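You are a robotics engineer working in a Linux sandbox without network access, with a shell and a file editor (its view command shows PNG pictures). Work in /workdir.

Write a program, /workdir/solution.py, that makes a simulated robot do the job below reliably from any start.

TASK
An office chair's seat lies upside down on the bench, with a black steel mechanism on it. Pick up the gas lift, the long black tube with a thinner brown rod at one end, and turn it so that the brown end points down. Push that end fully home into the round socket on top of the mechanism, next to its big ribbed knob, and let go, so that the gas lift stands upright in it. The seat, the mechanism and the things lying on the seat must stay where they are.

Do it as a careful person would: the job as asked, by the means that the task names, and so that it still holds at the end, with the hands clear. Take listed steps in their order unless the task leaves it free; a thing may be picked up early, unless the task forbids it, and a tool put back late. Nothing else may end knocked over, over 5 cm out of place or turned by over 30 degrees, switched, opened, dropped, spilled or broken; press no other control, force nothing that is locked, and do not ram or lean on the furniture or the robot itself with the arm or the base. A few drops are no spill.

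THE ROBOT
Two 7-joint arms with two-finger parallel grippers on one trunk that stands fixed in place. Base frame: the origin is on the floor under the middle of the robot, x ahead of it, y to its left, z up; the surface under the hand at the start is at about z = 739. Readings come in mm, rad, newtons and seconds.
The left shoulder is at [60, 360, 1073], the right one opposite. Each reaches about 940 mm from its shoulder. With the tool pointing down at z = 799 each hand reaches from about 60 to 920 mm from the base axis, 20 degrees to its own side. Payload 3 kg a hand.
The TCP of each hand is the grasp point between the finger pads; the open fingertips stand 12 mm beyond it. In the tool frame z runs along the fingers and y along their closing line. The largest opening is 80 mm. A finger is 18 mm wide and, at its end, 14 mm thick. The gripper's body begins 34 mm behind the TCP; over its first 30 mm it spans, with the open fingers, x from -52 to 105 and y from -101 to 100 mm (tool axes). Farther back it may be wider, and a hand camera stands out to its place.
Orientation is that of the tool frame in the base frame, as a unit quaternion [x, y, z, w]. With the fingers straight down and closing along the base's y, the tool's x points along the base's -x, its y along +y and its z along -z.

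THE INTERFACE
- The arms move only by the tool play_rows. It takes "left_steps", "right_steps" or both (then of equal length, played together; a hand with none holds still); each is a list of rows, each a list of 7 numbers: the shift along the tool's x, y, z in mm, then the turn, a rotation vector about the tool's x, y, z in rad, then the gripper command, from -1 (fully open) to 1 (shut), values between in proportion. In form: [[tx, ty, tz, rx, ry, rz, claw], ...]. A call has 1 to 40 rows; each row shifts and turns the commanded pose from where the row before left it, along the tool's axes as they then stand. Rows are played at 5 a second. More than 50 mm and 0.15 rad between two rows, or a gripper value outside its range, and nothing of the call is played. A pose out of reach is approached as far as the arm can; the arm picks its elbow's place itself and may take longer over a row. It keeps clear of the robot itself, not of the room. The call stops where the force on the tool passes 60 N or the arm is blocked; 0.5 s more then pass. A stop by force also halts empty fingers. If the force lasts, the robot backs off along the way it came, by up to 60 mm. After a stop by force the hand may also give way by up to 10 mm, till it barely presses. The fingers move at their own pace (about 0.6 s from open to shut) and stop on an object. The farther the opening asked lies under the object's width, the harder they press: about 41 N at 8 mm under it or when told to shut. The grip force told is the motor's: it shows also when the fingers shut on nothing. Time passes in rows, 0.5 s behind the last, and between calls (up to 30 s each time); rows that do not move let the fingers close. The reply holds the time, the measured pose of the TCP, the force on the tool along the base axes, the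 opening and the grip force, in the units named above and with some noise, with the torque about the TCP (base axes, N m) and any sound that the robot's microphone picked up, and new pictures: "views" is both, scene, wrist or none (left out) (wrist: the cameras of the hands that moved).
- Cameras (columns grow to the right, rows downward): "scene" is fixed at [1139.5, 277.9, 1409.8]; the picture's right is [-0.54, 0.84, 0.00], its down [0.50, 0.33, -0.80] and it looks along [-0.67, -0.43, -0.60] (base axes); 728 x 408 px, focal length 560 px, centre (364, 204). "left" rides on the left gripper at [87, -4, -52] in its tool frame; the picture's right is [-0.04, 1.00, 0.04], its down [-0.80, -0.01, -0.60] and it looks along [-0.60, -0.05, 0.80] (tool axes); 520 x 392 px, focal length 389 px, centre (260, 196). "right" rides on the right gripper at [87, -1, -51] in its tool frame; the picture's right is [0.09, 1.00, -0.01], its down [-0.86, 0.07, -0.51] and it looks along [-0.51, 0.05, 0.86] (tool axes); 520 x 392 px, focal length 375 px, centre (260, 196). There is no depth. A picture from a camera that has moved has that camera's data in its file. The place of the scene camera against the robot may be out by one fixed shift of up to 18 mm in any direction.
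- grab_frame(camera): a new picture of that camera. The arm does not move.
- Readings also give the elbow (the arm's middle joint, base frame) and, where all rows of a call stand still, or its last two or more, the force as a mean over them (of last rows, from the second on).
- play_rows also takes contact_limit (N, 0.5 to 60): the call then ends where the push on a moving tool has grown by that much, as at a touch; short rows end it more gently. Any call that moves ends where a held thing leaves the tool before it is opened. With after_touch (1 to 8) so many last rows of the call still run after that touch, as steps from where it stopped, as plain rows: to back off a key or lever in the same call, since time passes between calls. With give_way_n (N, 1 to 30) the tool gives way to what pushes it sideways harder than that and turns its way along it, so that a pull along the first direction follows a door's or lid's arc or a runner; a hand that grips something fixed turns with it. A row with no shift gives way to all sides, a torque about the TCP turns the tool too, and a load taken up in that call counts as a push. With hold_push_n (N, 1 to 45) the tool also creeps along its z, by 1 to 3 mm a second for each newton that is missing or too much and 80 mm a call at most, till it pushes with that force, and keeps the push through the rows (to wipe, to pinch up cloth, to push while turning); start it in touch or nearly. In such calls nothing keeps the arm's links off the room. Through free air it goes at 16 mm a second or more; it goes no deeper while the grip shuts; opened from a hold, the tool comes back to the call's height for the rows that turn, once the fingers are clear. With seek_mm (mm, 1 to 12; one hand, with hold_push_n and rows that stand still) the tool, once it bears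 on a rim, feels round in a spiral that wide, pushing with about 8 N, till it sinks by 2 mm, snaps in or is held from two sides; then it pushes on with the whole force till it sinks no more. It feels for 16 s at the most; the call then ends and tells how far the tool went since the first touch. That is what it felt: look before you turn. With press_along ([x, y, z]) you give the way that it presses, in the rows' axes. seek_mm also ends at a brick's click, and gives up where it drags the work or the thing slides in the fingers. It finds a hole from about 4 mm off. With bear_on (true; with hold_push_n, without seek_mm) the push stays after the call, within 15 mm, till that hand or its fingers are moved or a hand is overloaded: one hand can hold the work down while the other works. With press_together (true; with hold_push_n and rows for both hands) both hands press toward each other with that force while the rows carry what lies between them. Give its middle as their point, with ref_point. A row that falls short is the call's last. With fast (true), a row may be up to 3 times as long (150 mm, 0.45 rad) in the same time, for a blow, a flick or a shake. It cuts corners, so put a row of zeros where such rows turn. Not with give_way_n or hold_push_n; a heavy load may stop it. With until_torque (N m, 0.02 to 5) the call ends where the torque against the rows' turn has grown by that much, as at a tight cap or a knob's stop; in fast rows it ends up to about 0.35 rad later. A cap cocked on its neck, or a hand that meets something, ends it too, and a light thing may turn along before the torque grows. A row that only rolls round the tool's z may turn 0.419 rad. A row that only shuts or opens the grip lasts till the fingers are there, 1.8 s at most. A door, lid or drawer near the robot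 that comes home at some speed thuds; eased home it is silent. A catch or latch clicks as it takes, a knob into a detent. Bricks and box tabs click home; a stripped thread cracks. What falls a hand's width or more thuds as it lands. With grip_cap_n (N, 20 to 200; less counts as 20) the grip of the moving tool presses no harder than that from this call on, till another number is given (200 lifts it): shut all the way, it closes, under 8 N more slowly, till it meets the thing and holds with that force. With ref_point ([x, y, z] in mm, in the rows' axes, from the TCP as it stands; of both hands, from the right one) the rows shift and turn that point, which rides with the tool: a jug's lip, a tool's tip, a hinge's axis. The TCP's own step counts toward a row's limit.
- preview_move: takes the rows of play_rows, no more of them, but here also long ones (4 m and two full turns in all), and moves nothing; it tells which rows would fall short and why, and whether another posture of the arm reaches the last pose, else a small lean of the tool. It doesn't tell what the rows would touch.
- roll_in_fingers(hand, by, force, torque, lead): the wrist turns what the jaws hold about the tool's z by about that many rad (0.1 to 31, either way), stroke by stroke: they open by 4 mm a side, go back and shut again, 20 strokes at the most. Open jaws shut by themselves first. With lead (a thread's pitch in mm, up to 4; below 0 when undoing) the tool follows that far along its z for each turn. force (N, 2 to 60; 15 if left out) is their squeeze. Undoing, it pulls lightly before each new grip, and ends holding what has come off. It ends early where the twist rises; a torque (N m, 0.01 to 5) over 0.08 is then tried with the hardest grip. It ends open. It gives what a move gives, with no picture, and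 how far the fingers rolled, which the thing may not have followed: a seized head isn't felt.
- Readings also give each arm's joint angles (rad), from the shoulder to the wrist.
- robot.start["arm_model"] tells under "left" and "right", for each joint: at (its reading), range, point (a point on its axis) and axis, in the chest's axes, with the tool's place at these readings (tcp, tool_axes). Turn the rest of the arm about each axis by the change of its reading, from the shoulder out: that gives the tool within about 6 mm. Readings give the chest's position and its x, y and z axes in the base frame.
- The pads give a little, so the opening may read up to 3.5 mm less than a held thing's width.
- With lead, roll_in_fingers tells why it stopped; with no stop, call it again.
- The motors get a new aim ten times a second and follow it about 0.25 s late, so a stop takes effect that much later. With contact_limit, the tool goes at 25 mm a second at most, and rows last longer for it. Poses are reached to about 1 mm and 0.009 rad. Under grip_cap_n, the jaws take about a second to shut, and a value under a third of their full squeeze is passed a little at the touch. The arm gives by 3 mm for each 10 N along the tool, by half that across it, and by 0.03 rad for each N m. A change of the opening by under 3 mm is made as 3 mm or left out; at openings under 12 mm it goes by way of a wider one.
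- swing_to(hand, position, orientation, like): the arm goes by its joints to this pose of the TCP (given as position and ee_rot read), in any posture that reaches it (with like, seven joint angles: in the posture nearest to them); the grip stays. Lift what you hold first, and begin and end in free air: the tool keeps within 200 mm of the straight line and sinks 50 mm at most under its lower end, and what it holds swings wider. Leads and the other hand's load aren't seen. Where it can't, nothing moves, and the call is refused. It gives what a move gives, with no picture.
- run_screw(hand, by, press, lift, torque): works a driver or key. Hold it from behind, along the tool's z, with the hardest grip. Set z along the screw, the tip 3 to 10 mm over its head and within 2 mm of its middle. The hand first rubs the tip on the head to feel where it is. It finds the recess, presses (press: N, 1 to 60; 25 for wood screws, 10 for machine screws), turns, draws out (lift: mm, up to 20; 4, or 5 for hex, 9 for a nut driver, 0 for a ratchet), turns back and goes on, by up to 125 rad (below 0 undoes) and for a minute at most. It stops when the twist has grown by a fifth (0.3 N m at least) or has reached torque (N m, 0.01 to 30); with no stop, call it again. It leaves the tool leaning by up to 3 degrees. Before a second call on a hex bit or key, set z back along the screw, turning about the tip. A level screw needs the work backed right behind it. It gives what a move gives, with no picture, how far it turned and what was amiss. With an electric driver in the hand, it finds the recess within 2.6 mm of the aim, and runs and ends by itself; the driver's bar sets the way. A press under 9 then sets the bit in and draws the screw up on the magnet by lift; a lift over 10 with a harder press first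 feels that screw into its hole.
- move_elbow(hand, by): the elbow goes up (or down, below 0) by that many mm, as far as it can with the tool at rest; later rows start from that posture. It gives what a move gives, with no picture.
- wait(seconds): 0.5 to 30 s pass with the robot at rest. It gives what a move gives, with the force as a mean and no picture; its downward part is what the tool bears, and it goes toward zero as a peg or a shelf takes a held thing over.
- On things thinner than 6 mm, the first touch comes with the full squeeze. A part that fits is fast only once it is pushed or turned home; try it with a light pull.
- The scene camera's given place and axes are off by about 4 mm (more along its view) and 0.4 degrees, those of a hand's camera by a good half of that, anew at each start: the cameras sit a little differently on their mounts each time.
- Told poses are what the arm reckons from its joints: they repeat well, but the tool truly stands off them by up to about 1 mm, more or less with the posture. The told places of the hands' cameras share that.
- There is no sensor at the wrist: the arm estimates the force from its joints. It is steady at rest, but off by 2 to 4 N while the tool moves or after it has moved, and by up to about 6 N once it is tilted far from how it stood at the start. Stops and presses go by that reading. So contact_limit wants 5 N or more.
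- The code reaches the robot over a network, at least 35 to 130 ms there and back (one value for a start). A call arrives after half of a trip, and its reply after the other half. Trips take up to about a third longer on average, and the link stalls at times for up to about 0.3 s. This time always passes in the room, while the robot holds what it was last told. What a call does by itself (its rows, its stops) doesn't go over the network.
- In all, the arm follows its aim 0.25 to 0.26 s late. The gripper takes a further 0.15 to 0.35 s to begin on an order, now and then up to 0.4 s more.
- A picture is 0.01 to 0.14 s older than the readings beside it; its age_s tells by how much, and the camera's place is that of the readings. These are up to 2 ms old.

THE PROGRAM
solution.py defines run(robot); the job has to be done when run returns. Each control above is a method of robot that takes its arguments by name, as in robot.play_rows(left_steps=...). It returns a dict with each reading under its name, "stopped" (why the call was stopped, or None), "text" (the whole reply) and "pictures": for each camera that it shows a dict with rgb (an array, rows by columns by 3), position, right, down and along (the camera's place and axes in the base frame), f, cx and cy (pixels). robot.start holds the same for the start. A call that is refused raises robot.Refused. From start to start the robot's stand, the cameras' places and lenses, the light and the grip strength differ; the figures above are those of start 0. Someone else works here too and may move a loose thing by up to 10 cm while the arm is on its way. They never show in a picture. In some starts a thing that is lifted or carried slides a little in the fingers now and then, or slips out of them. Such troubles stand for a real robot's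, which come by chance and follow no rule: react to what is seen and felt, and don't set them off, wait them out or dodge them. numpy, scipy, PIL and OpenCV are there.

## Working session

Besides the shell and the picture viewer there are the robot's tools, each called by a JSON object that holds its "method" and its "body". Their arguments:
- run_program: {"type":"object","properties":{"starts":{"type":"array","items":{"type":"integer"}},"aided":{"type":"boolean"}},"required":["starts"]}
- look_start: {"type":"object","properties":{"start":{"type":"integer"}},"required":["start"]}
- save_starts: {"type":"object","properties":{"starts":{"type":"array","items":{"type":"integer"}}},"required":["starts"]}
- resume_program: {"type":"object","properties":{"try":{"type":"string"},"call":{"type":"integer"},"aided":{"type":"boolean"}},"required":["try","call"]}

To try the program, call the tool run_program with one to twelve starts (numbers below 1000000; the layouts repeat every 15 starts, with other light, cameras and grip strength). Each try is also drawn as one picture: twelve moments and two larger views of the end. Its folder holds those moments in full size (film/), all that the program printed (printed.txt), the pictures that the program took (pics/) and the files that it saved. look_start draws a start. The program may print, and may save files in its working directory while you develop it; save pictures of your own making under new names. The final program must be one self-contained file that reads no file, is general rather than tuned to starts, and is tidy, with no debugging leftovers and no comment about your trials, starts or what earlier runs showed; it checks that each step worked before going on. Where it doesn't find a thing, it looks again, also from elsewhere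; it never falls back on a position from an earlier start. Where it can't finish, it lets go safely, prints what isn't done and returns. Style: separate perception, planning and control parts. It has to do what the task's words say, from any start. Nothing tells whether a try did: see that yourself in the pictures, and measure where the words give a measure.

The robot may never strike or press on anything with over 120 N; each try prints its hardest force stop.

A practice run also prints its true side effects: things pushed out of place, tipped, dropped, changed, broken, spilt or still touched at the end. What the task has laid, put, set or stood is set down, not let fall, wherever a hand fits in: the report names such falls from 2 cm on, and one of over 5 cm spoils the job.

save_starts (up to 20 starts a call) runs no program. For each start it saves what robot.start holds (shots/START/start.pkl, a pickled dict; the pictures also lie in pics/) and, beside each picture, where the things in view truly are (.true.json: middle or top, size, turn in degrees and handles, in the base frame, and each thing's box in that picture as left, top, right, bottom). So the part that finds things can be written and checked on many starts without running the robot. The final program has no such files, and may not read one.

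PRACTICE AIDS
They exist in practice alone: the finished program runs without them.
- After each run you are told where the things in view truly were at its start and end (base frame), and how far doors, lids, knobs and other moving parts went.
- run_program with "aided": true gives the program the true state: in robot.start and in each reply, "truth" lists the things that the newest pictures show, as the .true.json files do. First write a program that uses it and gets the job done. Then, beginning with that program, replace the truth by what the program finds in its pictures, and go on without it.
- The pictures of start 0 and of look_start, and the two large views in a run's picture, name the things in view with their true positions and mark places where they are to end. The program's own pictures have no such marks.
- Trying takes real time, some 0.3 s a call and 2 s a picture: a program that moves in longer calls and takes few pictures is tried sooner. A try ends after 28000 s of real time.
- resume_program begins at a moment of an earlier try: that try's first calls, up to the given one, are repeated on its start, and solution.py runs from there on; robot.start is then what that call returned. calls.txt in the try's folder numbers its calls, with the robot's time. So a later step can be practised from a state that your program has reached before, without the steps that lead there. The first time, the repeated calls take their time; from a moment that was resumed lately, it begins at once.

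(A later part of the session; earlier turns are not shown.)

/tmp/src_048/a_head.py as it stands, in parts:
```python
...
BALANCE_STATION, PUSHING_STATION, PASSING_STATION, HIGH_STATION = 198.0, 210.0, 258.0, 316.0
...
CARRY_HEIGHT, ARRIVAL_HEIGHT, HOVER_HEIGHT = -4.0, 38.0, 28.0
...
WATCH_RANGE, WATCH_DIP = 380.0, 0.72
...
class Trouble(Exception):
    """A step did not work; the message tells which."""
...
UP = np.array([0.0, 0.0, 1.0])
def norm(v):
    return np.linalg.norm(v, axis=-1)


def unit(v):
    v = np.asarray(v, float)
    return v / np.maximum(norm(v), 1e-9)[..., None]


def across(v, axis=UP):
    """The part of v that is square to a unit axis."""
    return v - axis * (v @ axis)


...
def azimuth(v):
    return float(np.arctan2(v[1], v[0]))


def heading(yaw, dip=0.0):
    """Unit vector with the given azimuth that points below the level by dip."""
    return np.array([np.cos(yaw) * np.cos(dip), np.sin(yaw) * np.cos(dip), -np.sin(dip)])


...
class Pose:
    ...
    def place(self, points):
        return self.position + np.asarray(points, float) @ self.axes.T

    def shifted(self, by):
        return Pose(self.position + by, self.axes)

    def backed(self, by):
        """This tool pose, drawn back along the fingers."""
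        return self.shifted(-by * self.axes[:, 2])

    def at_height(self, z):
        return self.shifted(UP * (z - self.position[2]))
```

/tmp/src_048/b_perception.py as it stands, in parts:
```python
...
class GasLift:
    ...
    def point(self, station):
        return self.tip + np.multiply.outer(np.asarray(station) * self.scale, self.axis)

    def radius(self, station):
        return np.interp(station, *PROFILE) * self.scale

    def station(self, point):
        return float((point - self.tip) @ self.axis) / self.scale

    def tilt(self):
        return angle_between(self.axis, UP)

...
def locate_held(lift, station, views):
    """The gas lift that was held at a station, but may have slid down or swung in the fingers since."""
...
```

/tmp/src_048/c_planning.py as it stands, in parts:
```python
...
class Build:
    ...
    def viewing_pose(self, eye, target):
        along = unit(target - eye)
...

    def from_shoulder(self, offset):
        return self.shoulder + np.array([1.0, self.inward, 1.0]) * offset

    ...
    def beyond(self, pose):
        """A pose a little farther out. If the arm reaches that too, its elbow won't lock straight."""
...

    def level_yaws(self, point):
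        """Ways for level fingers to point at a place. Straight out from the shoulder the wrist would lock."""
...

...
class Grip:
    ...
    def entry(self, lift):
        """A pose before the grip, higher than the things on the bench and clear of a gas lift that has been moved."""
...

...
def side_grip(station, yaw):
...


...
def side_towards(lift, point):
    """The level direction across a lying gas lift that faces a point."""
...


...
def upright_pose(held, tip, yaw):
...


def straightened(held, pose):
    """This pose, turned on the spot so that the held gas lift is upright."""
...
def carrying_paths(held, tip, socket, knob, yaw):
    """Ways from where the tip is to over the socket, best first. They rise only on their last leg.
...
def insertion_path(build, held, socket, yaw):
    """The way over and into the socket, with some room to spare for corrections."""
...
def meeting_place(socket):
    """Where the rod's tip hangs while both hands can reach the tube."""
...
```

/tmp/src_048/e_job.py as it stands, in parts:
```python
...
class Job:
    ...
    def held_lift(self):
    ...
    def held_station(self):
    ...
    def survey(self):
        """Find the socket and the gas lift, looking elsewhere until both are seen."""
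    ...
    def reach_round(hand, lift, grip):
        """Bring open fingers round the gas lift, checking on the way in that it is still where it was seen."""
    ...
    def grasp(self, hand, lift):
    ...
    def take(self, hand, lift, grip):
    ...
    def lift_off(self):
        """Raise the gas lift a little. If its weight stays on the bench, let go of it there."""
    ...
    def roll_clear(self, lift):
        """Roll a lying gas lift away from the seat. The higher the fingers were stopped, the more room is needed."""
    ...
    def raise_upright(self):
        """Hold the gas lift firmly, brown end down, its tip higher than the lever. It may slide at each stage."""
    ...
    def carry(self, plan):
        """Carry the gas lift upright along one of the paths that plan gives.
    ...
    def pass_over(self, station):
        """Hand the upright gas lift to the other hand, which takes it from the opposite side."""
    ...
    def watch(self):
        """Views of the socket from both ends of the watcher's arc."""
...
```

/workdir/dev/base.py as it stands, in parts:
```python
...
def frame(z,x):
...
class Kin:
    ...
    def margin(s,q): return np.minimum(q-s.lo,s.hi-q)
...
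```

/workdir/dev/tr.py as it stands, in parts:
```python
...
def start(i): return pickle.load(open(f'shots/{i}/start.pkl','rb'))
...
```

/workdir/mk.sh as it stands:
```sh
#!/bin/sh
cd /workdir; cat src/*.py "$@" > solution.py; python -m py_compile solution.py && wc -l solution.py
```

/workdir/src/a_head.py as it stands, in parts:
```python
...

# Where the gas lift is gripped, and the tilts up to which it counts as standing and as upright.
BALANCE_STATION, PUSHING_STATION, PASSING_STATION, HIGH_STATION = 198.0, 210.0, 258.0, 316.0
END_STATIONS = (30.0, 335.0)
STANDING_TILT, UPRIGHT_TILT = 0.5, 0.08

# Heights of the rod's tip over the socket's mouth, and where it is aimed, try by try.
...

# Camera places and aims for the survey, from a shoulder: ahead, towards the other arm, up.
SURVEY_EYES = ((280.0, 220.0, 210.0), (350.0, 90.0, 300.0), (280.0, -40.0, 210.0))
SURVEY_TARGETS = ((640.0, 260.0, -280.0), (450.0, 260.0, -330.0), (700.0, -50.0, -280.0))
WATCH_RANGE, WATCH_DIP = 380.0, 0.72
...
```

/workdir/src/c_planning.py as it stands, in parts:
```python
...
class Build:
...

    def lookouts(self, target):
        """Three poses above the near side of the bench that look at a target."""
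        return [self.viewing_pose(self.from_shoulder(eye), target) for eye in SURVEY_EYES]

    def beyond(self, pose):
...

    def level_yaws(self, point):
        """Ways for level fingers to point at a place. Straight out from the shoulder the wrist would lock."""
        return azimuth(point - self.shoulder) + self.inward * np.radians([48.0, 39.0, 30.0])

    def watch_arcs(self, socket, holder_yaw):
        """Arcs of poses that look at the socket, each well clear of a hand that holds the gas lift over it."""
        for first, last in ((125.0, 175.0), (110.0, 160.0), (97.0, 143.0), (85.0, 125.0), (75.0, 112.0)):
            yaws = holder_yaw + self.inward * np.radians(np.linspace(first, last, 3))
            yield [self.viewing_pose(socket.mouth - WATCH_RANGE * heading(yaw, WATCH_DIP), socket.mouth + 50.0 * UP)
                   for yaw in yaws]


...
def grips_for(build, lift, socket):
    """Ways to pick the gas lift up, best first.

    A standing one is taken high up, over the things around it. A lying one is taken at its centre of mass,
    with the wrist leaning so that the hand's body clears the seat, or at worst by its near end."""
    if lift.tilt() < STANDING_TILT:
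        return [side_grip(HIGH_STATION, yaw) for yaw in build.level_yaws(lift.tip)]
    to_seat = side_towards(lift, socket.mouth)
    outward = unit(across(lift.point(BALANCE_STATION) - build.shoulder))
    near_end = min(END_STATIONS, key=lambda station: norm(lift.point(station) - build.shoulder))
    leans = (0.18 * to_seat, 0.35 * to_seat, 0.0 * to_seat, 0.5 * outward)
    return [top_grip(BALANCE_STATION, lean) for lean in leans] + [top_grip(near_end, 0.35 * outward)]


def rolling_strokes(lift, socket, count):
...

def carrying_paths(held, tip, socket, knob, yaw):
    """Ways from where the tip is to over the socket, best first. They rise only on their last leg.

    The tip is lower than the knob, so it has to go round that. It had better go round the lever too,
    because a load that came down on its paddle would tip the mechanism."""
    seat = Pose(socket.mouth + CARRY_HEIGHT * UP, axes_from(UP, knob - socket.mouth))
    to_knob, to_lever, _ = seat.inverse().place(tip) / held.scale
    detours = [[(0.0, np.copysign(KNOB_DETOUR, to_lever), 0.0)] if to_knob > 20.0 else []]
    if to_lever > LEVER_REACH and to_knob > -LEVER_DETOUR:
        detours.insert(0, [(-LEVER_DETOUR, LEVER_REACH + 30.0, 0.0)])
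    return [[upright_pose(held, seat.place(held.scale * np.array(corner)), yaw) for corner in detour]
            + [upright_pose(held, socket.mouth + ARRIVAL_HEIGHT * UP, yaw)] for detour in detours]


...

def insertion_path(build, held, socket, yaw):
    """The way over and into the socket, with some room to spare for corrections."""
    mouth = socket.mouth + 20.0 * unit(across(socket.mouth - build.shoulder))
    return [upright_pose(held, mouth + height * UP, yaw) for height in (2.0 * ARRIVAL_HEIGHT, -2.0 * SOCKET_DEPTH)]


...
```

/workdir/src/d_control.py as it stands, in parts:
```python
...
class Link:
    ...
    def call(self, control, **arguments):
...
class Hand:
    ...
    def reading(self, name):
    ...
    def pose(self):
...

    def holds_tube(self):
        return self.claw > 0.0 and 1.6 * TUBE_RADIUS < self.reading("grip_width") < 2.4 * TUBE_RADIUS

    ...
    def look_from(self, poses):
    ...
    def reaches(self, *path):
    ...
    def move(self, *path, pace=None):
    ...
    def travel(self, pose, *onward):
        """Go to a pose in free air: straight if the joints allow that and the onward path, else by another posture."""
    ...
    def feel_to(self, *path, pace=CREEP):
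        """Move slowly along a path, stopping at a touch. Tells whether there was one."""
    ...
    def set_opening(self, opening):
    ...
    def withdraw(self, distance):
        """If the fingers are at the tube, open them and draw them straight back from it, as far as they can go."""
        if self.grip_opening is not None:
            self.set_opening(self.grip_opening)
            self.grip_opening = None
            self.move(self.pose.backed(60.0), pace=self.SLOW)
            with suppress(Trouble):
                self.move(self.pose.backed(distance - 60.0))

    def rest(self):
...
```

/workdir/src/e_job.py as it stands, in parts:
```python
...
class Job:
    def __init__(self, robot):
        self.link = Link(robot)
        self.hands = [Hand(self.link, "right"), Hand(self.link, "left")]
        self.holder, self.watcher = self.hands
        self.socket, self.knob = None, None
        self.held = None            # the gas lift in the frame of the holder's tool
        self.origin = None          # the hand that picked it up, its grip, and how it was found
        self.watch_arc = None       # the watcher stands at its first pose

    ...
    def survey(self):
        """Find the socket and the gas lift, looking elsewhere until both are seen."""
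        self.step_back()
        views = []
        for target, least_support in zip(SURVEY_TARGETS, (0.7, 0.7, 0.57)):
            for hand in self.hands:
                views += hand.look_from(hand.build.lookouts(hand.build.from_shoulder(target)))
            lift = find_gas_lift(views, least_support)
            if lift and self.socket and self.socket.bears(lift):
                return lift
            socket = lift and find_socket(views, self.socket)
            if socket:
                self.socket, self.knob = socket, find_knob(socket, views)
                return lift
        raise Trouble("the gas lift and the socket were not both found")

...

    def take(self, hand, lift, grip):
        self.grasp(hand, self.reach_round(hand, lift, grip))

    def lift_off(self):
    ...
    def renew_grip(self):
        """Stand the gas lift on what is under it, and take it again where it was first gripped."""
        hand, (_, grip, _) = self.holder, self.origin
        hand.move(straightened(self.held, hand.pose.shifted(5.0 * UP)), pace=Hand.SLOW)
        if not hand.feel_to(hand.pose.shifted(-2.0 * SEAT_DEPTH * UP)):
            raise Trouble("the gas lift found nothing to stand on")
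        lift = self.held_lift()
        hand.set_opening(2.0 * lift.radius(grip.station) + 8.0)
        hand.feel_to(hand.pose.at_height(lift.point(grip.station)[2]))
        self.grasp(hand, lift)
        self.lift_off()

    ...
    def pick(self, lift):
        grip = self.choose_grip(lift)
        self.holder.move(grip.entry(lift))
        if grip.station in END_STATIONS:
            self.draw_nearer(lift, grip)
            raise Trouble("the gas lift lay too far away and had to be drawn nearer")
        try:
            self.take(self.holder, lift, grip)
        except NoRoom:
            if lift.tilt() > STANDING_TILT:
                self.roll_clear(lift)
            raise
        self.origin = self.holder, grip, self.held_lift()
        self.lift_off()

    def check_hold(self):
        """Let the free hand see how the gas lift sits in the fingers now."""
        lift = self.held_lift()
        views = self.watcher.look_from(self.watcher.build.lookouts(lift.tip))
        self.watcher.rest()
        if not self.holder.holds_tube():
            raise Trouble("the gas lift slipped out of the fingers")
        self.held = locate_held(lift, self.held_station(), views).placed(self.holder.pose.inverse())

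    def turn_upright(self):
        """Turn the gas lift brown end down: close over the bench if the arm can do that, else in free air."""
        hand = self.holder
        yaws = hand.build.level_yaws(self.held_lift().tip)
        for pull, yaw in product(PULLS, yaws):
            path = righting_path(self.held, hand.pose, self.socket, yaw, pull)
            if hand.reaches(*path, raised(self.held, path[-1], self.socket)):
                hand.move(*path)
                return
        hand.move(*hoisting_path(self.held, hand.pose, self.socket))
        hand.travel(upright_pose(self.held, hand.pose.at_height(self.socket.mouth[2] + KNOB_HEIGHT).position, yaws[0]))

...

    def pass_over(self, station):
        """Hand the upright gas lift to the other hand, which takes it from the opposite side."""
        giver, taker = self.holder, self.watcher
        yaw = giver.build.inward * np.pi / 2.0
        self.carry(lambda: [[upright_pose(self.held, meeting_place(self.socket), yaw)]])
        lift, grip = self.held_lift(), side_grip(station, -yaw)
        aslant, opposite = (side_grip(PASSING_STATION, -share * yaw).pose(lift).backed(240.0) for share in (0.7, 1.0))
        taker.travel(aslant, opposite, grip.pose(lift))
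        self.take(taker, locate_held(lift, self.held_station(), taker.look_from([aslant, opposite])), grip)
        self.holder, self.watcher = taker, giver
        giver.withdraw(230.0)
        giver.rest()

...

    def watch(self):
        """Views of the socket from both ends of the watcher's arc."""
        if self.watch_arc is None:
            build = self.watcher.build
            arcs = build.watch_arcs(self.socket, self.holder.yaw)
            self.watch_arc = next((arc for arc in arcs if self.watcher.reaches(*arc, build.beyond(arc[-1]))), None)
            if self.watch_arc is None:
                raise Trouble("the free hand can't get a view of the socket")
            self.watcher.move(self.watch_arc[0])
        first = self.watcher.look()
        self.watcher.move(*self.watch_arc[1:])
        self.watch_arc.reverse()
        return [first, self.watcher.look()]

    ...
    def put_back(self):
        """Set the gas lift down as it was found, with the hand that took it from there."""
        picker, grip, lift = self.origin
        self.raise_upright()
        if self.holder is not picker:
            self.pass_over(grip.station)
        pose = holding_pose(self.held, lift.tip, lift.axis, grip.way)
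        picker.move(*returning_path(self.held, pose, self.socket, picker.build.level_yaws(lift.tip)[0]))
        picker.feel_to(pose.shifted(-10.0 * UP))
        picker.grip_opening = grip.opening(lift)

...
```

```bash
cd /workdir && grep -E "grasp<take|lower_into_socket play|raise_upright play" runs/047_start251/log.txt runs/047_start245/log.txt | grep -v check_hold | sed -e "s/{'contact_limit': 8.0}//" -e 's/F \[[^]]*\]//' -e 's/runs.047_start//' | cut -c1-150 | head -12
cat > dev/st2.py <<'EOF'
import sys; sys.path.insert(0,'dev')
from tr import *; from base import *
np.set_printoptions(precision=2,suppress=True,linewidth=200)
s0=start(0); K={h:Kin(s0,h) for h in('left','right')}
rng=np.random.default_rng(0)
def sols(h,p,R,n=24):
    out=[]
    for k in range(n):
        q0=K[h].q0+rng.normal(size=7)*[.4,.4,.6,.4,1.5,1,1.5]
        q,e=K[h].ik(np.array(p,float),R,np.clip(q0,K[h].lo,K[h].hi))
        if e<1: out.append((K[h].margin(q)[[0,1,2,4,5,6]].min(),q,K[h].fk(q)[2][3]))
    return out
for name,p,h in [('stand0',[777,-290,965],'right'),('stand9',[726,-226,980],'right'),('up9',[726,-226,1130],'right'),('sock9',[730,133,1130],'right')]:
    rad=np.degrees(np.arctan2(p[1]+360,p[0]-60))
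    for off in (-70,-55,-40,-20,0,20,48):
        a=np.radians(rad+off); o=sols(h,p,frame([np.cos(a),np.sin(a),0],UP))
        print(name,'off',off,'yaw',round(rad+off),len(o))
        for s5 in(1,-1):
          for s7 in (1,-1):
            c=[x for x in o if x[1][4]*s5>0 and x[1][6]*s7>0 and abs(x[1][2])<2]
            if c: m,q,e=max(c,key=lambda x:x[2][2]); print('      m%.2f'%m,q,e.round())
EOF
python dev/st2.py
```

```text
251/log.txt:107 t 133.8 grasp<take play_ r  [ 782.5 -108.7 1081.7]  w 52.4 q [ 0.58  0.59 -0.55  1.7   2.1   1.33  0.93]   
251/log.txt:109 t 136.1 raise_upright play_ r  [ 782.9 -108.8 1101.4]  w 52.4 q [ 0.61  0.57 -0.58  1.7   2.1   1.33  0.96]   
251/log.txt:110 t 142.2 raise_upright play_ r  [ 783.1 -109.2 1239.7]  w 52.4 q [ 0.65  0.42 -0.63  1.59  1.97  1.23  1.18]   
251/log.txt:142 t 183.4 grasp<take play_ l  [ 601.6    2.4 1181.6]  w 52.4 q [0.02 0.15 0.31 2.01 1.72 1.28 0.96]   
251/log.txt:170 t 225.4 line_up<lower_into_socket play_ l  [ 720.4  255.7 1209.4]  w 52.4 q [-0.17  0.1   0.11  2.    1.84  1.12  0.98]   
251/log.txt:171 t 226.4 line_up<lower_into_socket play_ l  [ 721.7  255.1 1209.4]  w 52.4 q [-0.17  0.1   0.11  1.99  1.84  1.12  0.98]   
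251/log.txt:172 t 227.4 line_up<lower_into_socket play_ l  [ 721.3  255.1 1209.3]  w 52.4 q [-0.17  0.1   0.11  2.    1.84  1.12  0.98]   
251/log.txt:173 t 230.9 lower_into_socket play_ l  [ 721.   255.2 1150.2]  w 52.4 q [-0.17  0.17  0.11  2.04  1.89  1.15  0.85]  stopped in row 13 (le
245/log.txt:33 t 45.4 grasp<take play_ r  [ 733.5 -269.8 1089.2]  w 52.3 q [ 0.28  0.32 -0.41  2.02  1.98  1.3   0.79]   
245/log.txt:75 t 105.2 grasp<take play_ r  [ 732.2 -271.6 1088.4]  w 52.3 q [ 0.41  0.33 -0.56  2.03  2.01  1.33  0.81]   
245/log.txt:77 t 107.6 raise_upright play_ r  [ 732.8 -272.3 1108.4]  w 52.3 q [ 0.41  0.3  -0.56  2.02  1.99  1.31  0.84]   
245/log.txt:78 t 114.0 raise_upright play_ r  [ 731.8 -272.4 1251.5]  w 52.3 q [ 0.43  0.1  -0.54  1.92  1.83  1.16  1.09]   
stand0 off -70 yaw -64 11
      m0.93 [ 0.39  0.79 -0.01  1.55 -1.61  1.52 -0.8 ] [ 322. -253. 1236.]
stand0 off -55 yaw -49 14
      m0.97 [ 0.27  0.67  0.09  1.77 -1.89  1.37 -0.69] [ 309. -285. 1270.]
stand0 off -40 yaw -34 12
      m0.00 [-2.02 -1.72  1.75  1.3   2.78 -0.45  2.08] [ 267. -115. 1011.]
      m0.69 [ 0.22  0.58  0.07  1.91 -2.17  1.19 -0.55] [ 294. -302. 1293.]
stand0 off -20 yaw -14 11
      m0.42 [ 1.08  0.85 -0.99  1.92 -2.44  0.67  0.18] [ 247. -157. 1248.]
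      m0.23 [ 0.1   0.51  0.09  2.01 -2.63  1.02 -0.33] [ 283. -330. 1310.]
stand0 off 0 yaw 6 0
stand0 off 20 yaw 26 8
      m0.25 [-0.02  0.51  0.03  2.    2.61  1.    0.29] [ 285. -363. 1310.]
stand0 off 48 yaw 54 17
      m0.87 [-0.1   0.62 -0.03  1.84  2.    1.26  0.62] [ 309. -386. 1283.]
stand9 off -70 yaw -59 13
      m1.07 [ 0.47  0.66  0.04  1.74 -1.62  1.56 -0.74] [ 290. -240. 1272.]
stand9 off -55 yaw -44 12
      m1.03 [ 0.49  0.54 -0.04  1.93 -1.84  1.34 -0.63] [ 267. -252. 1301.]
stand9 off -40 yaw -29 11
      m0.00 [-1.75 -1.72  1.74  1.55  2.81 -0.35  2.08] [ 196.  -69. 1014.]
      m0.02 [ 1.31  1.41 -1.05  1.72  1.76 -0.56 -3.39] [ 213.  -71. 1084.]
      m0.72 [ 0.41  0.45 -0.01  2.07 -2.14  1.2  -0.51] [ 256. -276. 1321.]
stand9 off -20 yaw -9 10
      m0.24 [ 0.28  0.38  0.02  2.16 -2.62  1.04 -0.29] [ 247. -305. 1336.]
stand9 off 0 yaw 11 0
stand9 off 20 yaw 31 13
      m0.23 [ 0.21  0.38 -0.12  2.17  2.63  1.06  0.32] [ 252. -328. 1335.]
      m0.38 [-0.85  0.68  1.    2.1   2.49  0.76 -0.12] [ 267. -490. 1290.]
stand9 off 48 yaw 59 15
      m0.84 [ 0.1   0.5  -0.15  2.01  2.02  1.33  0.6 ] [ 283. -350. 1311.]
up9 off -70 yaw -59 12
      m1.25 [ 0.46  0.42  0.05  1.76 -1.61  1.55 -0.97] [ 240. -266. 1329.]
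up9 off -55 yaw -44 13
      m1.08 [ 0.52  0.28 -0.07  1.94 -1.78  1.27 -0.88] [ 208. -283. 1354.]
up9 off -40 yaw -29 16
      m0.17 [-1.74 -1.37  1.68  1.6   2.63 -0.34  1.91] [ 192.  -66. 1127.]
      m0.81 [ 0.34  0.18  0.03  2.07 -2.05  1.05 -0.77] [ 189. -311. 1369.]
up9 off -20 yaw -9 10
      m0.35 [ 0.15  0.11  0.12  2.12 -2.52  0.77 -0.49] [ 175. -333. 1378.]
up9 off 0 yaw 11 0
up9 off 20 yaw 31 10
      m0.35 [ 0.26  0.11 -0.14  2.12  2.52  0.77  0.49] [ 176. -340. 1378.]
up9 off 48 yaw 59 15
      m0.96 [-0.03  0.23  0.01  2.01  1.91  1.17  0.83] [ 212. -364. 1362.]
sock9 off -70 yaw -34 18
      m0.74 [ 0.87  0.99  0.    0.86 -1.6   1.46 -1.3 ] [ 259. -123. 1178.]
sock9 off -55 yaw -19 13
      m0.98 [ 0.8   0.75  0.04  1.24 -1.77  1.2  -1.12] [ 250. -160. 1248.]
sock9 off -40 yaw -4 13
      m0.88 [ 0.74  0.63  0.02  1.42 -1.98  0.93 -0.97] [ 245. -188. 1281.]
sock9 off -20 yaw 16 17
      m0.11 [ 1.46  1.45 -1.49  1.1   2.75 -0.08  1.81] [ 178.  -57. 1104.]
      m0.15 [ 1.42  1.19 -1.14  1.51  0.61 -0.42 -2.65] [ 179.  -68. 1159.]
      m0.45 [ 0.64  0.56  0.03  1.47 -2.41  0.6  -0.66] [ 249. -215. 1296.]
sock9 off 0 yaw 36 0
sock9 off 20 yaw 56 20
      m0.43 [ 0.71  0.57 -0.15  1.48  2.43  0.62  0.7 ] [ 248. -213. 1296.]
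      m0.00 [ 0.08  0.99  0.64  1.35 -0.89 -0.58 -2.92] [ 355. -287. 1192.]
sock9 off 48 yaw 84 18
      m1.01 [ 0.48  0.68 -0.01  1.34  1.85  1.07  1.05] [ 293. -239. 1267.]
```

```bash
cd /workdir && cat > dev/out1.py <<'EOF'

def _run(robot):
    job=Job(robot); lift=job.survey(); R,L=job.hands
    for h in job.hands: h.rest()
    rad=azimuth(lift.tip-R.build.shoulder)
    grip=side_grip(HIGH_STATION,rad-np.radians(58))
    print('reach',R.reaches(grip.entry(lift),grip.pose(lift)))
    R.move(grip.entry(lift)); lift=job.reach_round(R,lift,grip)
    def shot(n):
        ims=[job.link.call('grab_frame',camera=c)['pictures'][c]['rgb'] for c in('scene','left')]
        cv2.imwrite(n+'.png',np.hstack([ims[0][:392],ims[1][::-1,::-1]])[:,:,::-1])
    L.travel(L.build.viewing_pose(np.array([560.,330.,1060.]),lift.tip+[-150,60,190]))
    print('touch',R.feel_to(R.pose.at_height(lift.point(210)[2])),R.reading('joint angles'),R.reading('elbow'))
    shot('low')
    L.rest(); job.grasp(R,lift); job.origin=R,grip,job.held_lift(); job.lift_off(); job.raise_upright()
    s=job.socket; rad=azimuth(s.mouth-R.build.shoulder)
    print('insert',[(o,R.reaches(*insertion_path(R.build,job.held,s,rad-np.radians(o)))) for o in(16,20,24,30,39)])
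    yaw=rad-np.radians(24)
    job.carry(lambda: carrying_paths(job.held, job.held_lift().tip, s, job.knob, yaw))
    print('yaw',np.degrees(R.yaw),R.reading('joint angles'))
    def vp(a): return L.build.viewing_pose(s.mouth-WATCH_RANGE*heading(R.yaw-np.radians(a),WATCH_DIP),s.mouth+50*UP)
    print('views',[(a,L.reaches(vp(80),vp(a)),L.reaches(vp(80),L.build.beyond(vp(a)))) for a in(45,50,55,60,65,90,95,100,105,110)])
    L.move(vp(80)); L.move(vp(62)); shot('w1'); L.move(vp(80),vp(98)); shot('w2')
EOF
./mk.sh dev/wrap.py dev/out1.py
```

```text
1422 solution.py
```

{"method": "run_program", "body": {"starts": [20], "aided": true}}

```text
start 20: the program ran to its end; ended at 71 s after 56 calls; force stops 0; side effects: gas tube is still touched; picture: runs/051_start20/film.png
truly, at the start (base frame, mm): tilt housing middle [692.0, 95.0, 868.0], turned to -0.0 degrees (shut 0.0, open 10.0); gas lift outer tube middle [731.0, -269.0, 1045.0], slid to -0.0 (shut 0.0, open 107.0); tilt tension knob middle [645.0, 101.0, 925.0], turned to 0.0 degrees (shut 0.0, open 720.0); kitchen roll middle [566.0, -346.0, 878.0], turned -10.0 degrees; seat height lever middle [708.0, -131.0, 884.0], turned to -0.0 degrees (shut 0.0, open 9.0); machine screw middle [697.0, 185.0, 840.0], turned 73.0 degrees; machine screw middle [586.0, 53.0, 846.0], turned -97.0 degrees; gas lift middle [731.0, -269.0, 851.0], turned -92.0 degrees; long cross-head screwdriver middle [568.0, -6.0, 849.0], turned -21.0 degrees; chair tilt mechanism middle [713.0, 93.0, 856.0], turned -97.0 degrees; chair seat middle [707.0, 93.0, 801.0], turned -97.0 degrees
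truly, at the end (base frame, mm): tilt housing middle [692.0, 95.0, 868.0], turned to -0.0 degrees (shut 0.0, open 10.0); gas lift outer tube middle [730.0, -268.0, 1206.0], slid to -0.0 (shut 0.0, open 107.0); gas lift middle [732.0, -270.0, 1012.0], turned -93.0 degrees; seat height lever middle [708.0, -131.0, 884.0], turned to -0.0 degrees (shut 0.0, open 9.0); kitchen roll middle [566.0, -346.0, 878.0], turned -10.0 degrees; long cross-head screwdriver middle [568.0, -6.0, 849.0], turned -21.0 degrees; tilt tension knob middle [645.0, 101.0, 925.0], turned to 0.0 degrees (shut 0.0, open 720.0)
truly, parts that move: tilt housing turns from 0 (shut) to 10 (open) degrees: -0 at the start, -0 to -0 on the way, -0 at the end; gas lift outer tube slides from 0 (shut) to 107 (open) mm: -0 at the start, -0 to -0 on the way, -0 at the end; tilt tension knob turns from 0 (shut) to 720 (open) degrees: 0 at the start, 0 to 0 on the way, 0 at the end; seat height lever turns from 0 (shut) to 9 (open) degrees: -0 at the start, -0 to -0 on the way, -0 at the end; castor wheel turns from 0 (shut) to 360 (open) degrees: 0 at the start, 0 to 0 on the way, 0 at the end; castor wheel turns from 0 (shut) to 360 (open) degrees: 0 at the start, 0 to 0 on the way, 0 at the end; castor wheel turns from 0 (shut) to 360 (open) degrees: 0 at the start, 0 to 0 on the way, 0 at the end
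reach True
touch False [ 0.22  0.56  0.22  1.92 -1.86  1.46 -0.68] [ 287.8 -291.  1297. ]
```

```bash
cd /workdir && tail -18 runs/051_start20/log.txt | grep -v look | sed -e "s/{'contact_limit': 8.0}/C/" | cut -c1-230
```

```text
36 t 44.5  play_ l  [ 568.2  227.4 1084.8] F [0.  1.9 0. ] w 79.9 q [ 0.62 -0.14 -0.54  2.27  0.8   0.99 -1.87]   
37 t 49.4  play_ r C [ 730.5 -267.6  978.3] F [ 1.7 -4.4  1.4] w 79.9 q [ 0.22  0.56  0.22  1.92 -1.86  1.46 -0.68]   
41 t 52.7  play_ l  [ 430.1  359.2 1253.6] F [0.4 1.4 0.8] w 79.9 q [ 0.04 -0.57 -0.02  2.16 -0.02  1.56  0.02]   
42 t 54.3 grasp play_ r  [ 730.3 -268.1  978.1] F [ 1.3 -3.8 -1.1] w 53.0 q [ 0.22  0.56  0.22  1.92 -1.86  1.46 -0.68]   
43 t 55.4 lift_off play_ r  [ 730.6 -267.5  992.8] F [ 1.  -4.3 -9.3] w 53.0 q [ 0.22  0.53  0.22  1.92 -1.85  1.46 -0.7 ]   
44 t 56.4 raise_upright play_ r  [ 730.6 -267.6  997.9] F [  0.7  -4.3 -10.2] w 53.0 q [ 0.22  0.53  0.21  1.92 -1.86  1.47 -0.7 ]   
45 t 62.6 raise_upright play_ r C [ 730.3 -267.3 1138.7] F [  0.5  -3.8 -10. ] w 53.0 q [ 0.18  0.29  0.26  1.93 -1.8   1.39 -0.92]   
47 t 64.9 check_hold<raise_upright play_ l  [ 415.5   66.7 1266.2] F [ 0.6  1.6 -0.3] w 79.9 q [ 0.4  -0.53  0.23  2.18  0.14  1.13 -0.2 ]   
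50 t 66.6 check_hold<raise_upright play_ l  [ 466.8  184.4 1351.2] F [-0.3  1.2  0.1] w 79.9 q [ 0.39 -0.46 -0.04  1.89  0.13  1.45 -0.64]   
53 t 68.2 check_hold<raise_upright play_ l  [ 397.8  310.3 1280.9] F [ 0.8  0.1 -0.7] w 79.9 q [ 0.33 -0.89 -0.23  2.39  0.15  1.28 -0.87]   
56 t 70.7 check_hold<raise_upright play_ l  [ 430.1  359.9 1252.3] F [ 0.7  1.4 -0.4] w 79.9 q [-0.02 -0.58  0.01  2.16  0.01  1.56 -0.01]   
    >> find_gas_lift None
!! TROUBLE the gas lift is not to be seen in the hand
```

View /workdir/runs/051_start20/low.png

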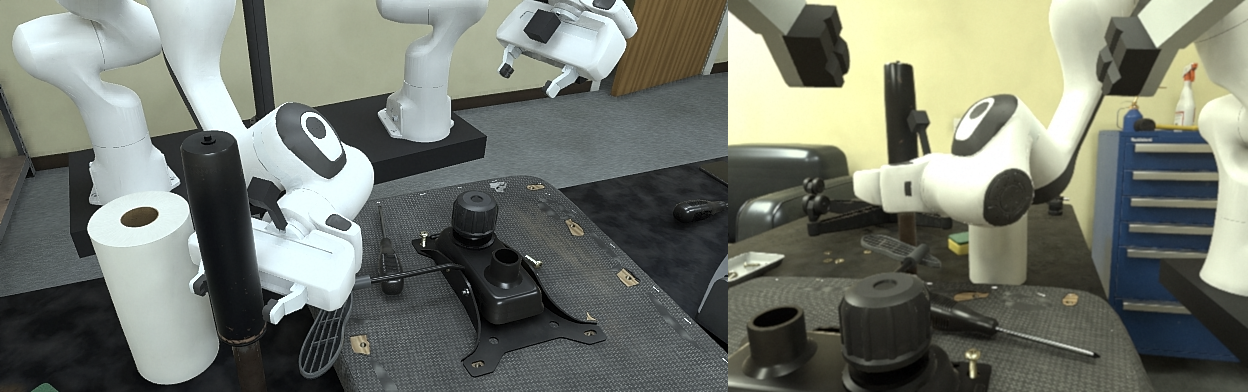

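```bash
cd /workdir && cp -r src /tmp/src_050 && python - <<'EOF'
def sub(f,a,b):
    s=open(f).read(); assert s.count(a)==1,(f,a,s.count(a)); open(f,'w').write(s.replace(a,b))
A,C,D,E=('src/'+n+'.py' for n in('a_head','c_planning','d_control','e_job'))
sub(A,'''# Where the gas lift is gripped, and the tilts up to which it counts as standing and as upright.
BALANCE_STATION, PUSHING_STATION, PASSING_STATION, HIGH_STATION = 198.0, 210.0, 258.0, 316.0
END_STATIONS = (30.0, 335.0)
STANDING_TILT, UPRIGHT_TILT = 0.5, 0.08
''','''# Where the fingers go round the gas lift, and how far apart two hands must be on it.
BALANCE_STATION, LOW_STATION, HIGH_STATION, END_STATIONS = 198.0, 210.0, 316.0, (30.0, 335.0)
HAND_SPACING = 62.0

# The tilts up to which the gas lift counts as standing and as upright.
STANDING_TILT, UPRIGHT_TILT = 0.5, 0.08

# Level fingers that point straight out from the shoulder lock the wrist, so they slant towards the other arm or away.
INWARD_SLANTS, OUTWARD_SLANTS = np.radians([48.0, 39.0, 30.0]), np.radians([-24.0, -30.0])
PICKING_SLANTS = np.radians([58.0, 48.0, 39.0, 30.0])
''')
sub(A,'''# Camera places and aims for the survey, from a shoulder: ahead, towards the other arm, up.
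SURVEY_EYES = ((280.0, 220.0, 210.0), (350.0, 90.0, 300.0), (280.0, -40.0, 210.0))
''','''# Camera places and aims, from a shoulder: ahead, towards the other arm, up.
NEAR_EYES = ((280.0, 220.0, 210.0), (350.0, 90.0, 300.0), (280.0, -40.0, 210.0))
FAR_EYES = ((620.0, -80.0, 190.0), (710.0, -80.0, 110.0), (620.0, -80.0, 70.0))
''')
sub(C,'''    def lookouts(self, target):
        """Three poses above the near side of the bench that look at a target."""
        return [self.viewing_pose(self.from_shoulder(eye), target) for eye in SURVEY_EYES]
''','''    def lookouts(self, eyes, target):
        return [self.viewing_pose(self.from_shoulder(eye), target) for eye in eyes]
''')
sub(C,'''    def level_yaws(self, point):
        """Ways for level fingers to point at a place. Straight out from the shoulder the wrist would lock."""
        return azimuth(point - self.shoulder) + self.inward * np.radians([48.0, 39.0, 30.0])
''','''    def level_yaw(self, point, slant):
        return azimuth(point - self.shoulder) + self.inward * slant

    def slants_outward(self, pose):
        return self.inward * np.cross(pose.position - self.shoulder, pose.axes[:, 2])[2] < 0.0
''')
sub(C,'''        for first, last in ((125.0, 175.0), (110.0, 160.0), (97.0, 143.0), (85.0, 125.0), (75.0, 112.0)):
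''','''        for first, last in ((125, 175), (110, 160), (97, 143), (85, 125), (75, 112), (62, 104), (58, 94)):
''')
sub(C,'''    A standing one is taken high up, over the things around it. A lying one is taken at its centre of mass,
    with the wrist leaning so that the hand's body clears the seat, or at worst by its near end."""
    if lift.tilt() < STANDING_TILT:
        return [side_grip(HIGH_STATION, yaw) for yaw in build.level_yaws(lift.tip)]
    to_seat = side_towards(lift, socket.mouth)
    outward = unit(across(lift.point(BALANCE_STATION) - build.shoulder))
''','''    A standing one is reached high up and from over the seat, where nothing tall keeps the hand from going down it.
    A lying one is taken at its centre of mass, with the wrist leaning so that the hand's body clears the seat,
    or at worst by its near end."""
    outward = unit(across(lift.point(BALANCE_STATION) - build.shoulder))
    if lift.tilt() < STANDING_TILT:
        slants = np.copysign(PICKING_SLANTS, np.cross(outward, lift.tip - socket.mouth)[2])
        return [side_grip(HIGH_STATION, azimuth(outward) + slant) for slant in slants]
    to_seat = side_towards(lift, socket.mouth)
''')
sub(C,'def carrying_paths(held, tip, socket, knob, yaw):','def carrying_paths(build, held, tip, socket, knob, slant):')
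sub(C,'''    return [[upright_pose(held, seat.place(held.scale * np.array(corner)), yaw) for corner in detour]
            + [upright_pose(held, socket.mouth + ARRIVAL_HEIGHT * UP, yaw)] for detour in detours]
''','''    courses = [[seat.place(held.scale * np.array(corner)) for corner in detour] + [socket.mouth + ARRIVAL_HEIGHT * UP]
               for detour in detours]
    return [[upright_pose(held, place, build.level_yaw(place, slant)) for place in course] for course in courses]
''')
sub(C,'''def insertion_path(build, held, socket, yaw):
    """The way over and into the socket, with some room to spare for corrections."""
    mouth = socket.mouth + 20.0 * unit(across(socket.mouth - build.shoulder))
''','''def insertion_path(build, held, socket, slant):
    """The way over and into the socket, with some room to spare for corrections."""
    mouth, yaw = socket.mouth + 20.0 * unit(across(socket.mouth - build.shoulder)), build.level_yaw(socket.mouth, slant)
''')
open(C,'a').write('''

def meeting_yaws(picker, socket, outward):
    """How the hand that picked the gas lift up points at the meeting place, and how the other one does."""
    if outward:
        return picker.level_yaw(meeting_place(socket), OUTWARD_SLANTS[0]), -picker.inward * np.radians(122.0)
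    return picker.inward * np.pi / 2.0, -picker.inward * np.pi / 2.0


def free_station(taken):
    """The lowest station at which a second hand has room on the tube."""
    return BALANCE_STATION if taken > BALANCE_STATION + HAND_SPACING - 4.0 else taken + HAND_SPACING
''')
sub(D,'''        """If the fingers are at the tube, open them and draw them straight back from it, as far as they can go."""
''','''        """If the fingers are at the tube, open them, draw them straight off it, then back and up as far as they can."""
''')
sub(D,'''            with suppress(Trouble):
                self.move(self.pose.backed(distance - 60.0))
''','''            onward = -(distance - 60.0) * self.pose.axes[:, 2]
            with suppress(Trouble):
                self.move(self.pose.shifted(onward + 0.5 * norm(across(onward)) * UP))
''')
sub(D,'''    def holds_tube(self):
''','''    def slants_outward(self):
        return self.build.slants_outward(self.pose)

    def holds_tube(self):
''')
sub(E,'hand.build.lookouts(hand.build.from_shoulder(target))','hand.build.lookouts(NEAR_EYES, hand.build.from_shoulder(target))')
sub(E,'''    def take(self, hand, lift, grip):
        self.grasp(hand, self.reach_round(hand, lift, grip))
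''','''    def grasp_low(self, lift):
        """Go down a standing tube and take it there. Should it slide later, it lands before it leaves the fingers."""
        self.holder.feel_to(self.holder.pose.at_height(lift.point(LOW_STATION)[2]))
        self.grasp(self.holder, lift)
''')
sub(E,'''        """Stand the gas lift on what is under it, and take it again where it was first gripped."""
        hand, (_, grip, _) = self.holder, self.origin
        hand.move(straightened(self.held, hand.pose.shifted(5.0 * UP)), pace=Hand.SLOW)
''','''        """Stand the gas lift on what is under it, and take it again lower down."""
        hand = self.holder
        hand.move(straightened(self.held, hand.pose.shifted(5.0 * UP)), pace=Hand.SLOW)
        if hand.slants_outward():
            tip = self.held_lift().tip
            hand.move(upright_pose(self.held, tip, hand.build.level_yaw(tip, -PICKING_SLANTS[0])), pace=Hand.SLOW)
''')
sub(E,'''        hand.set_opening(2.0 * lift.radius(grip.station) + 8.0)
        hand.feel_to(hand.pose.at_height(lift.point(grip.station)[2]))
        self.grasp(hand, lift)
''','''        hand.set_opening(2.0 * lift.radius(LOW_STATION) + 8.0)
        self.grasp_low(lift)
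''')
sub(E,'''        try:
            self.take(self.holder, lift, grip)
        except NoRoom:
            if lift.tilt() > STANDING_TILT:
                self.roll_clear(lift)
            raise
''','''        if lift.tilt() < STANDING_TILT:
            self.grasp_low(self.reach_round(self.holder, lift, grip))
        else:
            try:
                self.grasp(self.holder, self.reach_round(self.holder, lift, grip))
            except NoRoom:
                self.roll_clear(lift)
                raise
''')
sub(E,'''        """Let the free hand see how the gas lift sits in the fingers now."""
        lift = self.held_lift()
        views = self.watcher.look_from(self.watcher.build.lookouts(lift.tip))
''','''        """Let the free hand see, past the holder's wrist, how the gas lift sits in the fingers now."""
        lift, eyes = self.held_lift(), FAR_EYES if self.holder.slants_outward() else NEAR_EYES
        views = self.watcher.look_from(self.watcher.build.lookouts(eyes, lift.tip))
''')
sub(E,'        yaws = hand.build.level_yaws(self.held_lift().tip)\n','        yaws = hand.build.level_yaw(self.held_lift().tip, INWARD_SLANTS)\n')
s=open(E).read(); i=s.index('    def pass_over('); j=s.index('    def watch(self)')
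s=s[:i]+'''    def pass_over(self, giving_yaw, taking_yaw):
        """Hand the upright gas lift to the other hand, which looks at it from two sides and then takes it."""
        giver, taker = self.holder, self.watcher
        self.carry(lambda: [[upright_pose(self.held, meeting_place(self.socket), giving_yaw)]])
        lift = self.held_lift()
        aslant, facing = (side_grip(LOW_STATION + HAND_SPACING, taking_yaw - taker.build.inward * turn).pose(lift)
                          for turn in (0.47, 0.0))
        lookouts = [aslant.backed(240.0), facing.backed(240.0)]
        taker.travel(*lookouts, facing.backed(120.0))
        lift = locate_held(lift, self.held_station(), taker.look_from(lookouts))
        grip = side_grip(free_station(lift.station(giver.pose.position)), taking_yaw)
        self.grasp(taker, self.reach_round(taker, lift, grip))
        self.holder, self.watcher = taker, giver
        self.passed_at = taking_yaw, giving_yaw
        giver.withdraw(230.0)
        giver.rest()

    def insertion_slant(self):
        hand = self.holder
        return next((slant for slant in (OUTWARD_SLANTS if hand.slants_outward() else INWARD_SLANTS)
                     if hand.reaches(*insertion_path(hand.build, self.held, self.socket, slant))), None)

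    def bring_to_socket(self):
        slant = self.insertion_slant()
        if slant is None and self.holder is self.origin[0]:
            self.pass_over(*meeting_yaws(self.holder.build, self.socket, self.holder.slants_outward()))
            slant = self.insertion_slant()
        if slant is None:
            raise Trouble("no hand reaches the socket")
        build = self.holder.build
        self.carry(lambda: carrying_paths(build, self.held, self.held_lift().tip, self.socket, self.knob, slant))

'''+s[j:]
open(E,'w').write(s)
sub(E,'''        self.watch_arc = None       # the watcher stands''','''        self.passed_at = None       # how the holder and the other hand pointed when it was passed between them
        self.watch_arc = None       # the watcher stands''')
sub(E,'PUSHING_STATION','LOW_STATION')
sub(E,'self.pass_over(grip.station)','self.pass_over(*self.passed_at)')
sub(E,'picker.build.level_yaws(lift.tip)[0]','picker.build.level_yaw(lift.tip, INWARD_SLANTS[0])')
EOF
./mk.sh dev/wrap.py; awk 'length>120{print FILENAME": "FNR": "length}' src/*.py; grep -nE "level_yaws|PASSING_ST|SURVEY_EYES|\.take\(" src/*.py
```

```text
1438 solution.py
```

{"method": "run_program", "body": {"starts": [15,34], "aided": true}}

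```text
start 15: the program ran to its end; ended at 123 s after 84 calls; force stops 0; side effects: none; picture: runs/052_start15/film.png
truly, at the start (base frame, mm): tilt housing middle [739.0, 71.0, 852.0], turned to -0.0 degrees (shut 0.0, open 10.0); gas lift outer tube middle [777.0, -290.0, 1028.0], slid to -0.0 (shut 0.0, open 106.0); tilt tension knob middle [693.0, 76.0, 908.0], turned to 0.0 degrees (shut 0.0, open 720.0); machine screw middle [634.0, 29.0, 830.0], turned -97.0 degrees; gas lift middle [777.0, -290.0, 835.0], turned -98.0 degrees; seat height lever middle [755.0, -154.0, 867.0], turned to -0.0 degrees (shut 0.0, open 9.0); machine screw middle [744.0, 160.0, 824.0], turned 73.0 degrees; oil can middle [546.0, -600.0, 838.0], turned 106.0 degrees; chair tilt mechanism middle [760.0, 68.0, 840.0], turned -97.0 degrees; long cross-head screwdriver middle [616.0, -30.0, 832.0], turned -21.0 degrees; chair seat middle [754.0, 68.0, 785.0], turned -97.0 degrees; sponge middle [730.0, -544.0, 757.0]
truly, at the end (base frame, mm): tilt housing middle [739.0, 71.0, 852.0], turned to -0.0 degrees (shut 0.0, open 10.0); gas lift outer tube middle [785.0, 65.0, 1154.0], slid to -0.0 (shut 0.0, open 106.0); gas lift middle [785.0, 65.0, 962.0], turned -39.0 degrees; tilt tension knob middle [693.0, 76.0, 908.0], turned to 0.0 degrees (shut 0.0, open 720.0); machine screw middle [634.0, 29.0, 830.0], turned -97.0 degrees; long cross-head screwdriver middle [616.0, -30.0, 832.0], turned -21.0 degrees; machine screw middle [744.0, 160.0, 824.0], turned 73.0 degrees; chair tilt mechanism middle [760.0, 68.0, 840.0], turned -97.0 degrees; seat height lever middle [755.0, -154.0, 867.0], turned to -0.0 degrees (shut 0.0, open 9.0); chair seat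 middle [754.0, 68.0, 785.0], turned -97.0 degrees
truly, parts that move: tilt housing turns from 0 (shut) to 10 (open) degrees: -0 at the start, -0 to -0 on the way, -0 at the end; gas lift outer tube slides from 0 (shut) to 106 (open) mm: -0 at the start, -0 to -0 on the way, -0 at the end; tilt tension knob turns from 0 (shut) to 720 (open) degrees: 0 at the start, 0 to 0 on the way, 0 at the end; seat height lever turns from 0 (shut) to 9 (open) degrees: -0 at the start, -0 to -0 on the way, -0 at the end; castor wheel turns from 0 (shut) to 360 (open) degrees: 0 at the start, 0 to 0 on the way, 0 at the end; castor wheel turns from 0 (shut) to 360 (open) degrees: 0 at the start, 0 to 0 on the way, 0 at the end
Done: the gas lift stands in the socket, pushed home.

start 34: the program ran to its end; ended at 250 s after 191 calls; force stops 0; side effects: none; picture: runs/052_start34/film.png
truly, at the start (base frame, mm): tilt housing middle [752.0, 185.0, 854.0], turned to -0.0 degrees (shut 0.0, open 10.0); gas lift outer tube middle [861.0, -168.0, 1031.0], slid to -0.0 (shut 0.0, open 107.0); kitchen roll middle [702.0, -341.0, 864.0], turned 166.0 degrees; gas lift middle [861.0, -168.0, 837.0], turned -89.0 degrees; seat height lever middle [812.0, -34.0, 869.0], turned to -0.0 degrees (shut 0.0, open 9.0); tilt tension knob middle [705.0, 181.0, 911.0], turned to 0.0 degrees (shut 0.0, open 720.0); long cross-head screwdriver middle [650.0, 60.0, 834.0], turned -10.0 degrees; lid middle [722.0, -573.0, 965.0], turned -169.0 degrees; machine screw middle [656.0, 122.0, 832.0], turned -85.0 degrees; machine screw middle [738.0, 274.0, 826.0], turned 84.0 degrees; sponge middle [866.0, -389.0, 758.0]; chair tilt mechanism middle [773.0, 187.0,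 842.0], turned -85.0 degrees; water bottle middle [722.0, -573.0, 855.0], turned -169.0 degrees; chair seat middle [767.0, 185.0, 787.0], turned -85.0 degrees
truly, at the end (base frame, mm): tilt housing middle [752.0, 185.0, 854.0], turned to -0.0 degrees (shut 0.0, open 10.0); gas lift outer tube middle [798.0, 189.0, 1159.0], slid to -0.0 (shut 0.0, open 107.0); gas lift middle [798.0, 189.0, 965.0], turned 27.0 degrees; tilt tension knob middle [705.0, 181.0, 911.0], turned to 0.0 degrees (shut 0.0, open 720.0); seat height lever middle [812.0, -34.0, 869.0], turned to -0.0 degrees (shut 0.0, open 9.0); long cross-head screwdriver middle [650.0, 60.0, 834.0], turned -10.0 degrees; machine screw middle [656.0, 122.0, 832.0], turned -85.0 degrees; chair tilt mechanism middle [773.0, 187.0, 842.0], turned -85.0 degrees; chair seat middle [767.0, 185.0, 787.0], turned -85.0 degrees
truly, parts that move: tilt housing turns from 0 (shut) to 10 (open) degrees: -0 at the start, -0 to -0 on the way, -0 at the end; gas lift outer tube slides from 0 (shut) to 107 (open) mm: -0 at the start, -0 to -0 on the way, -0 at the end; seat height lever turns from 0 (shut) to 9 (open) degrees: -0 at the start, -0 to -0 on the way, -0 at the end; tilt tension knob turns from 0 (shut) to 720 (open) degrees: 0 at the start, 0 to 0 on the way, 0 at the end; castor wheel turns from 0 (shut) to 360 (open) degrees: 0 at the start, 0 to 0 on the way, 0 at the end
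Setback: the gas lift is no longer where it was seen.
Setback: the gas lift is no longer where it was seen.
Setback: the gas lift is no longer where it was seen.
Done: the gas lift stands in the socket, pushed home.
```

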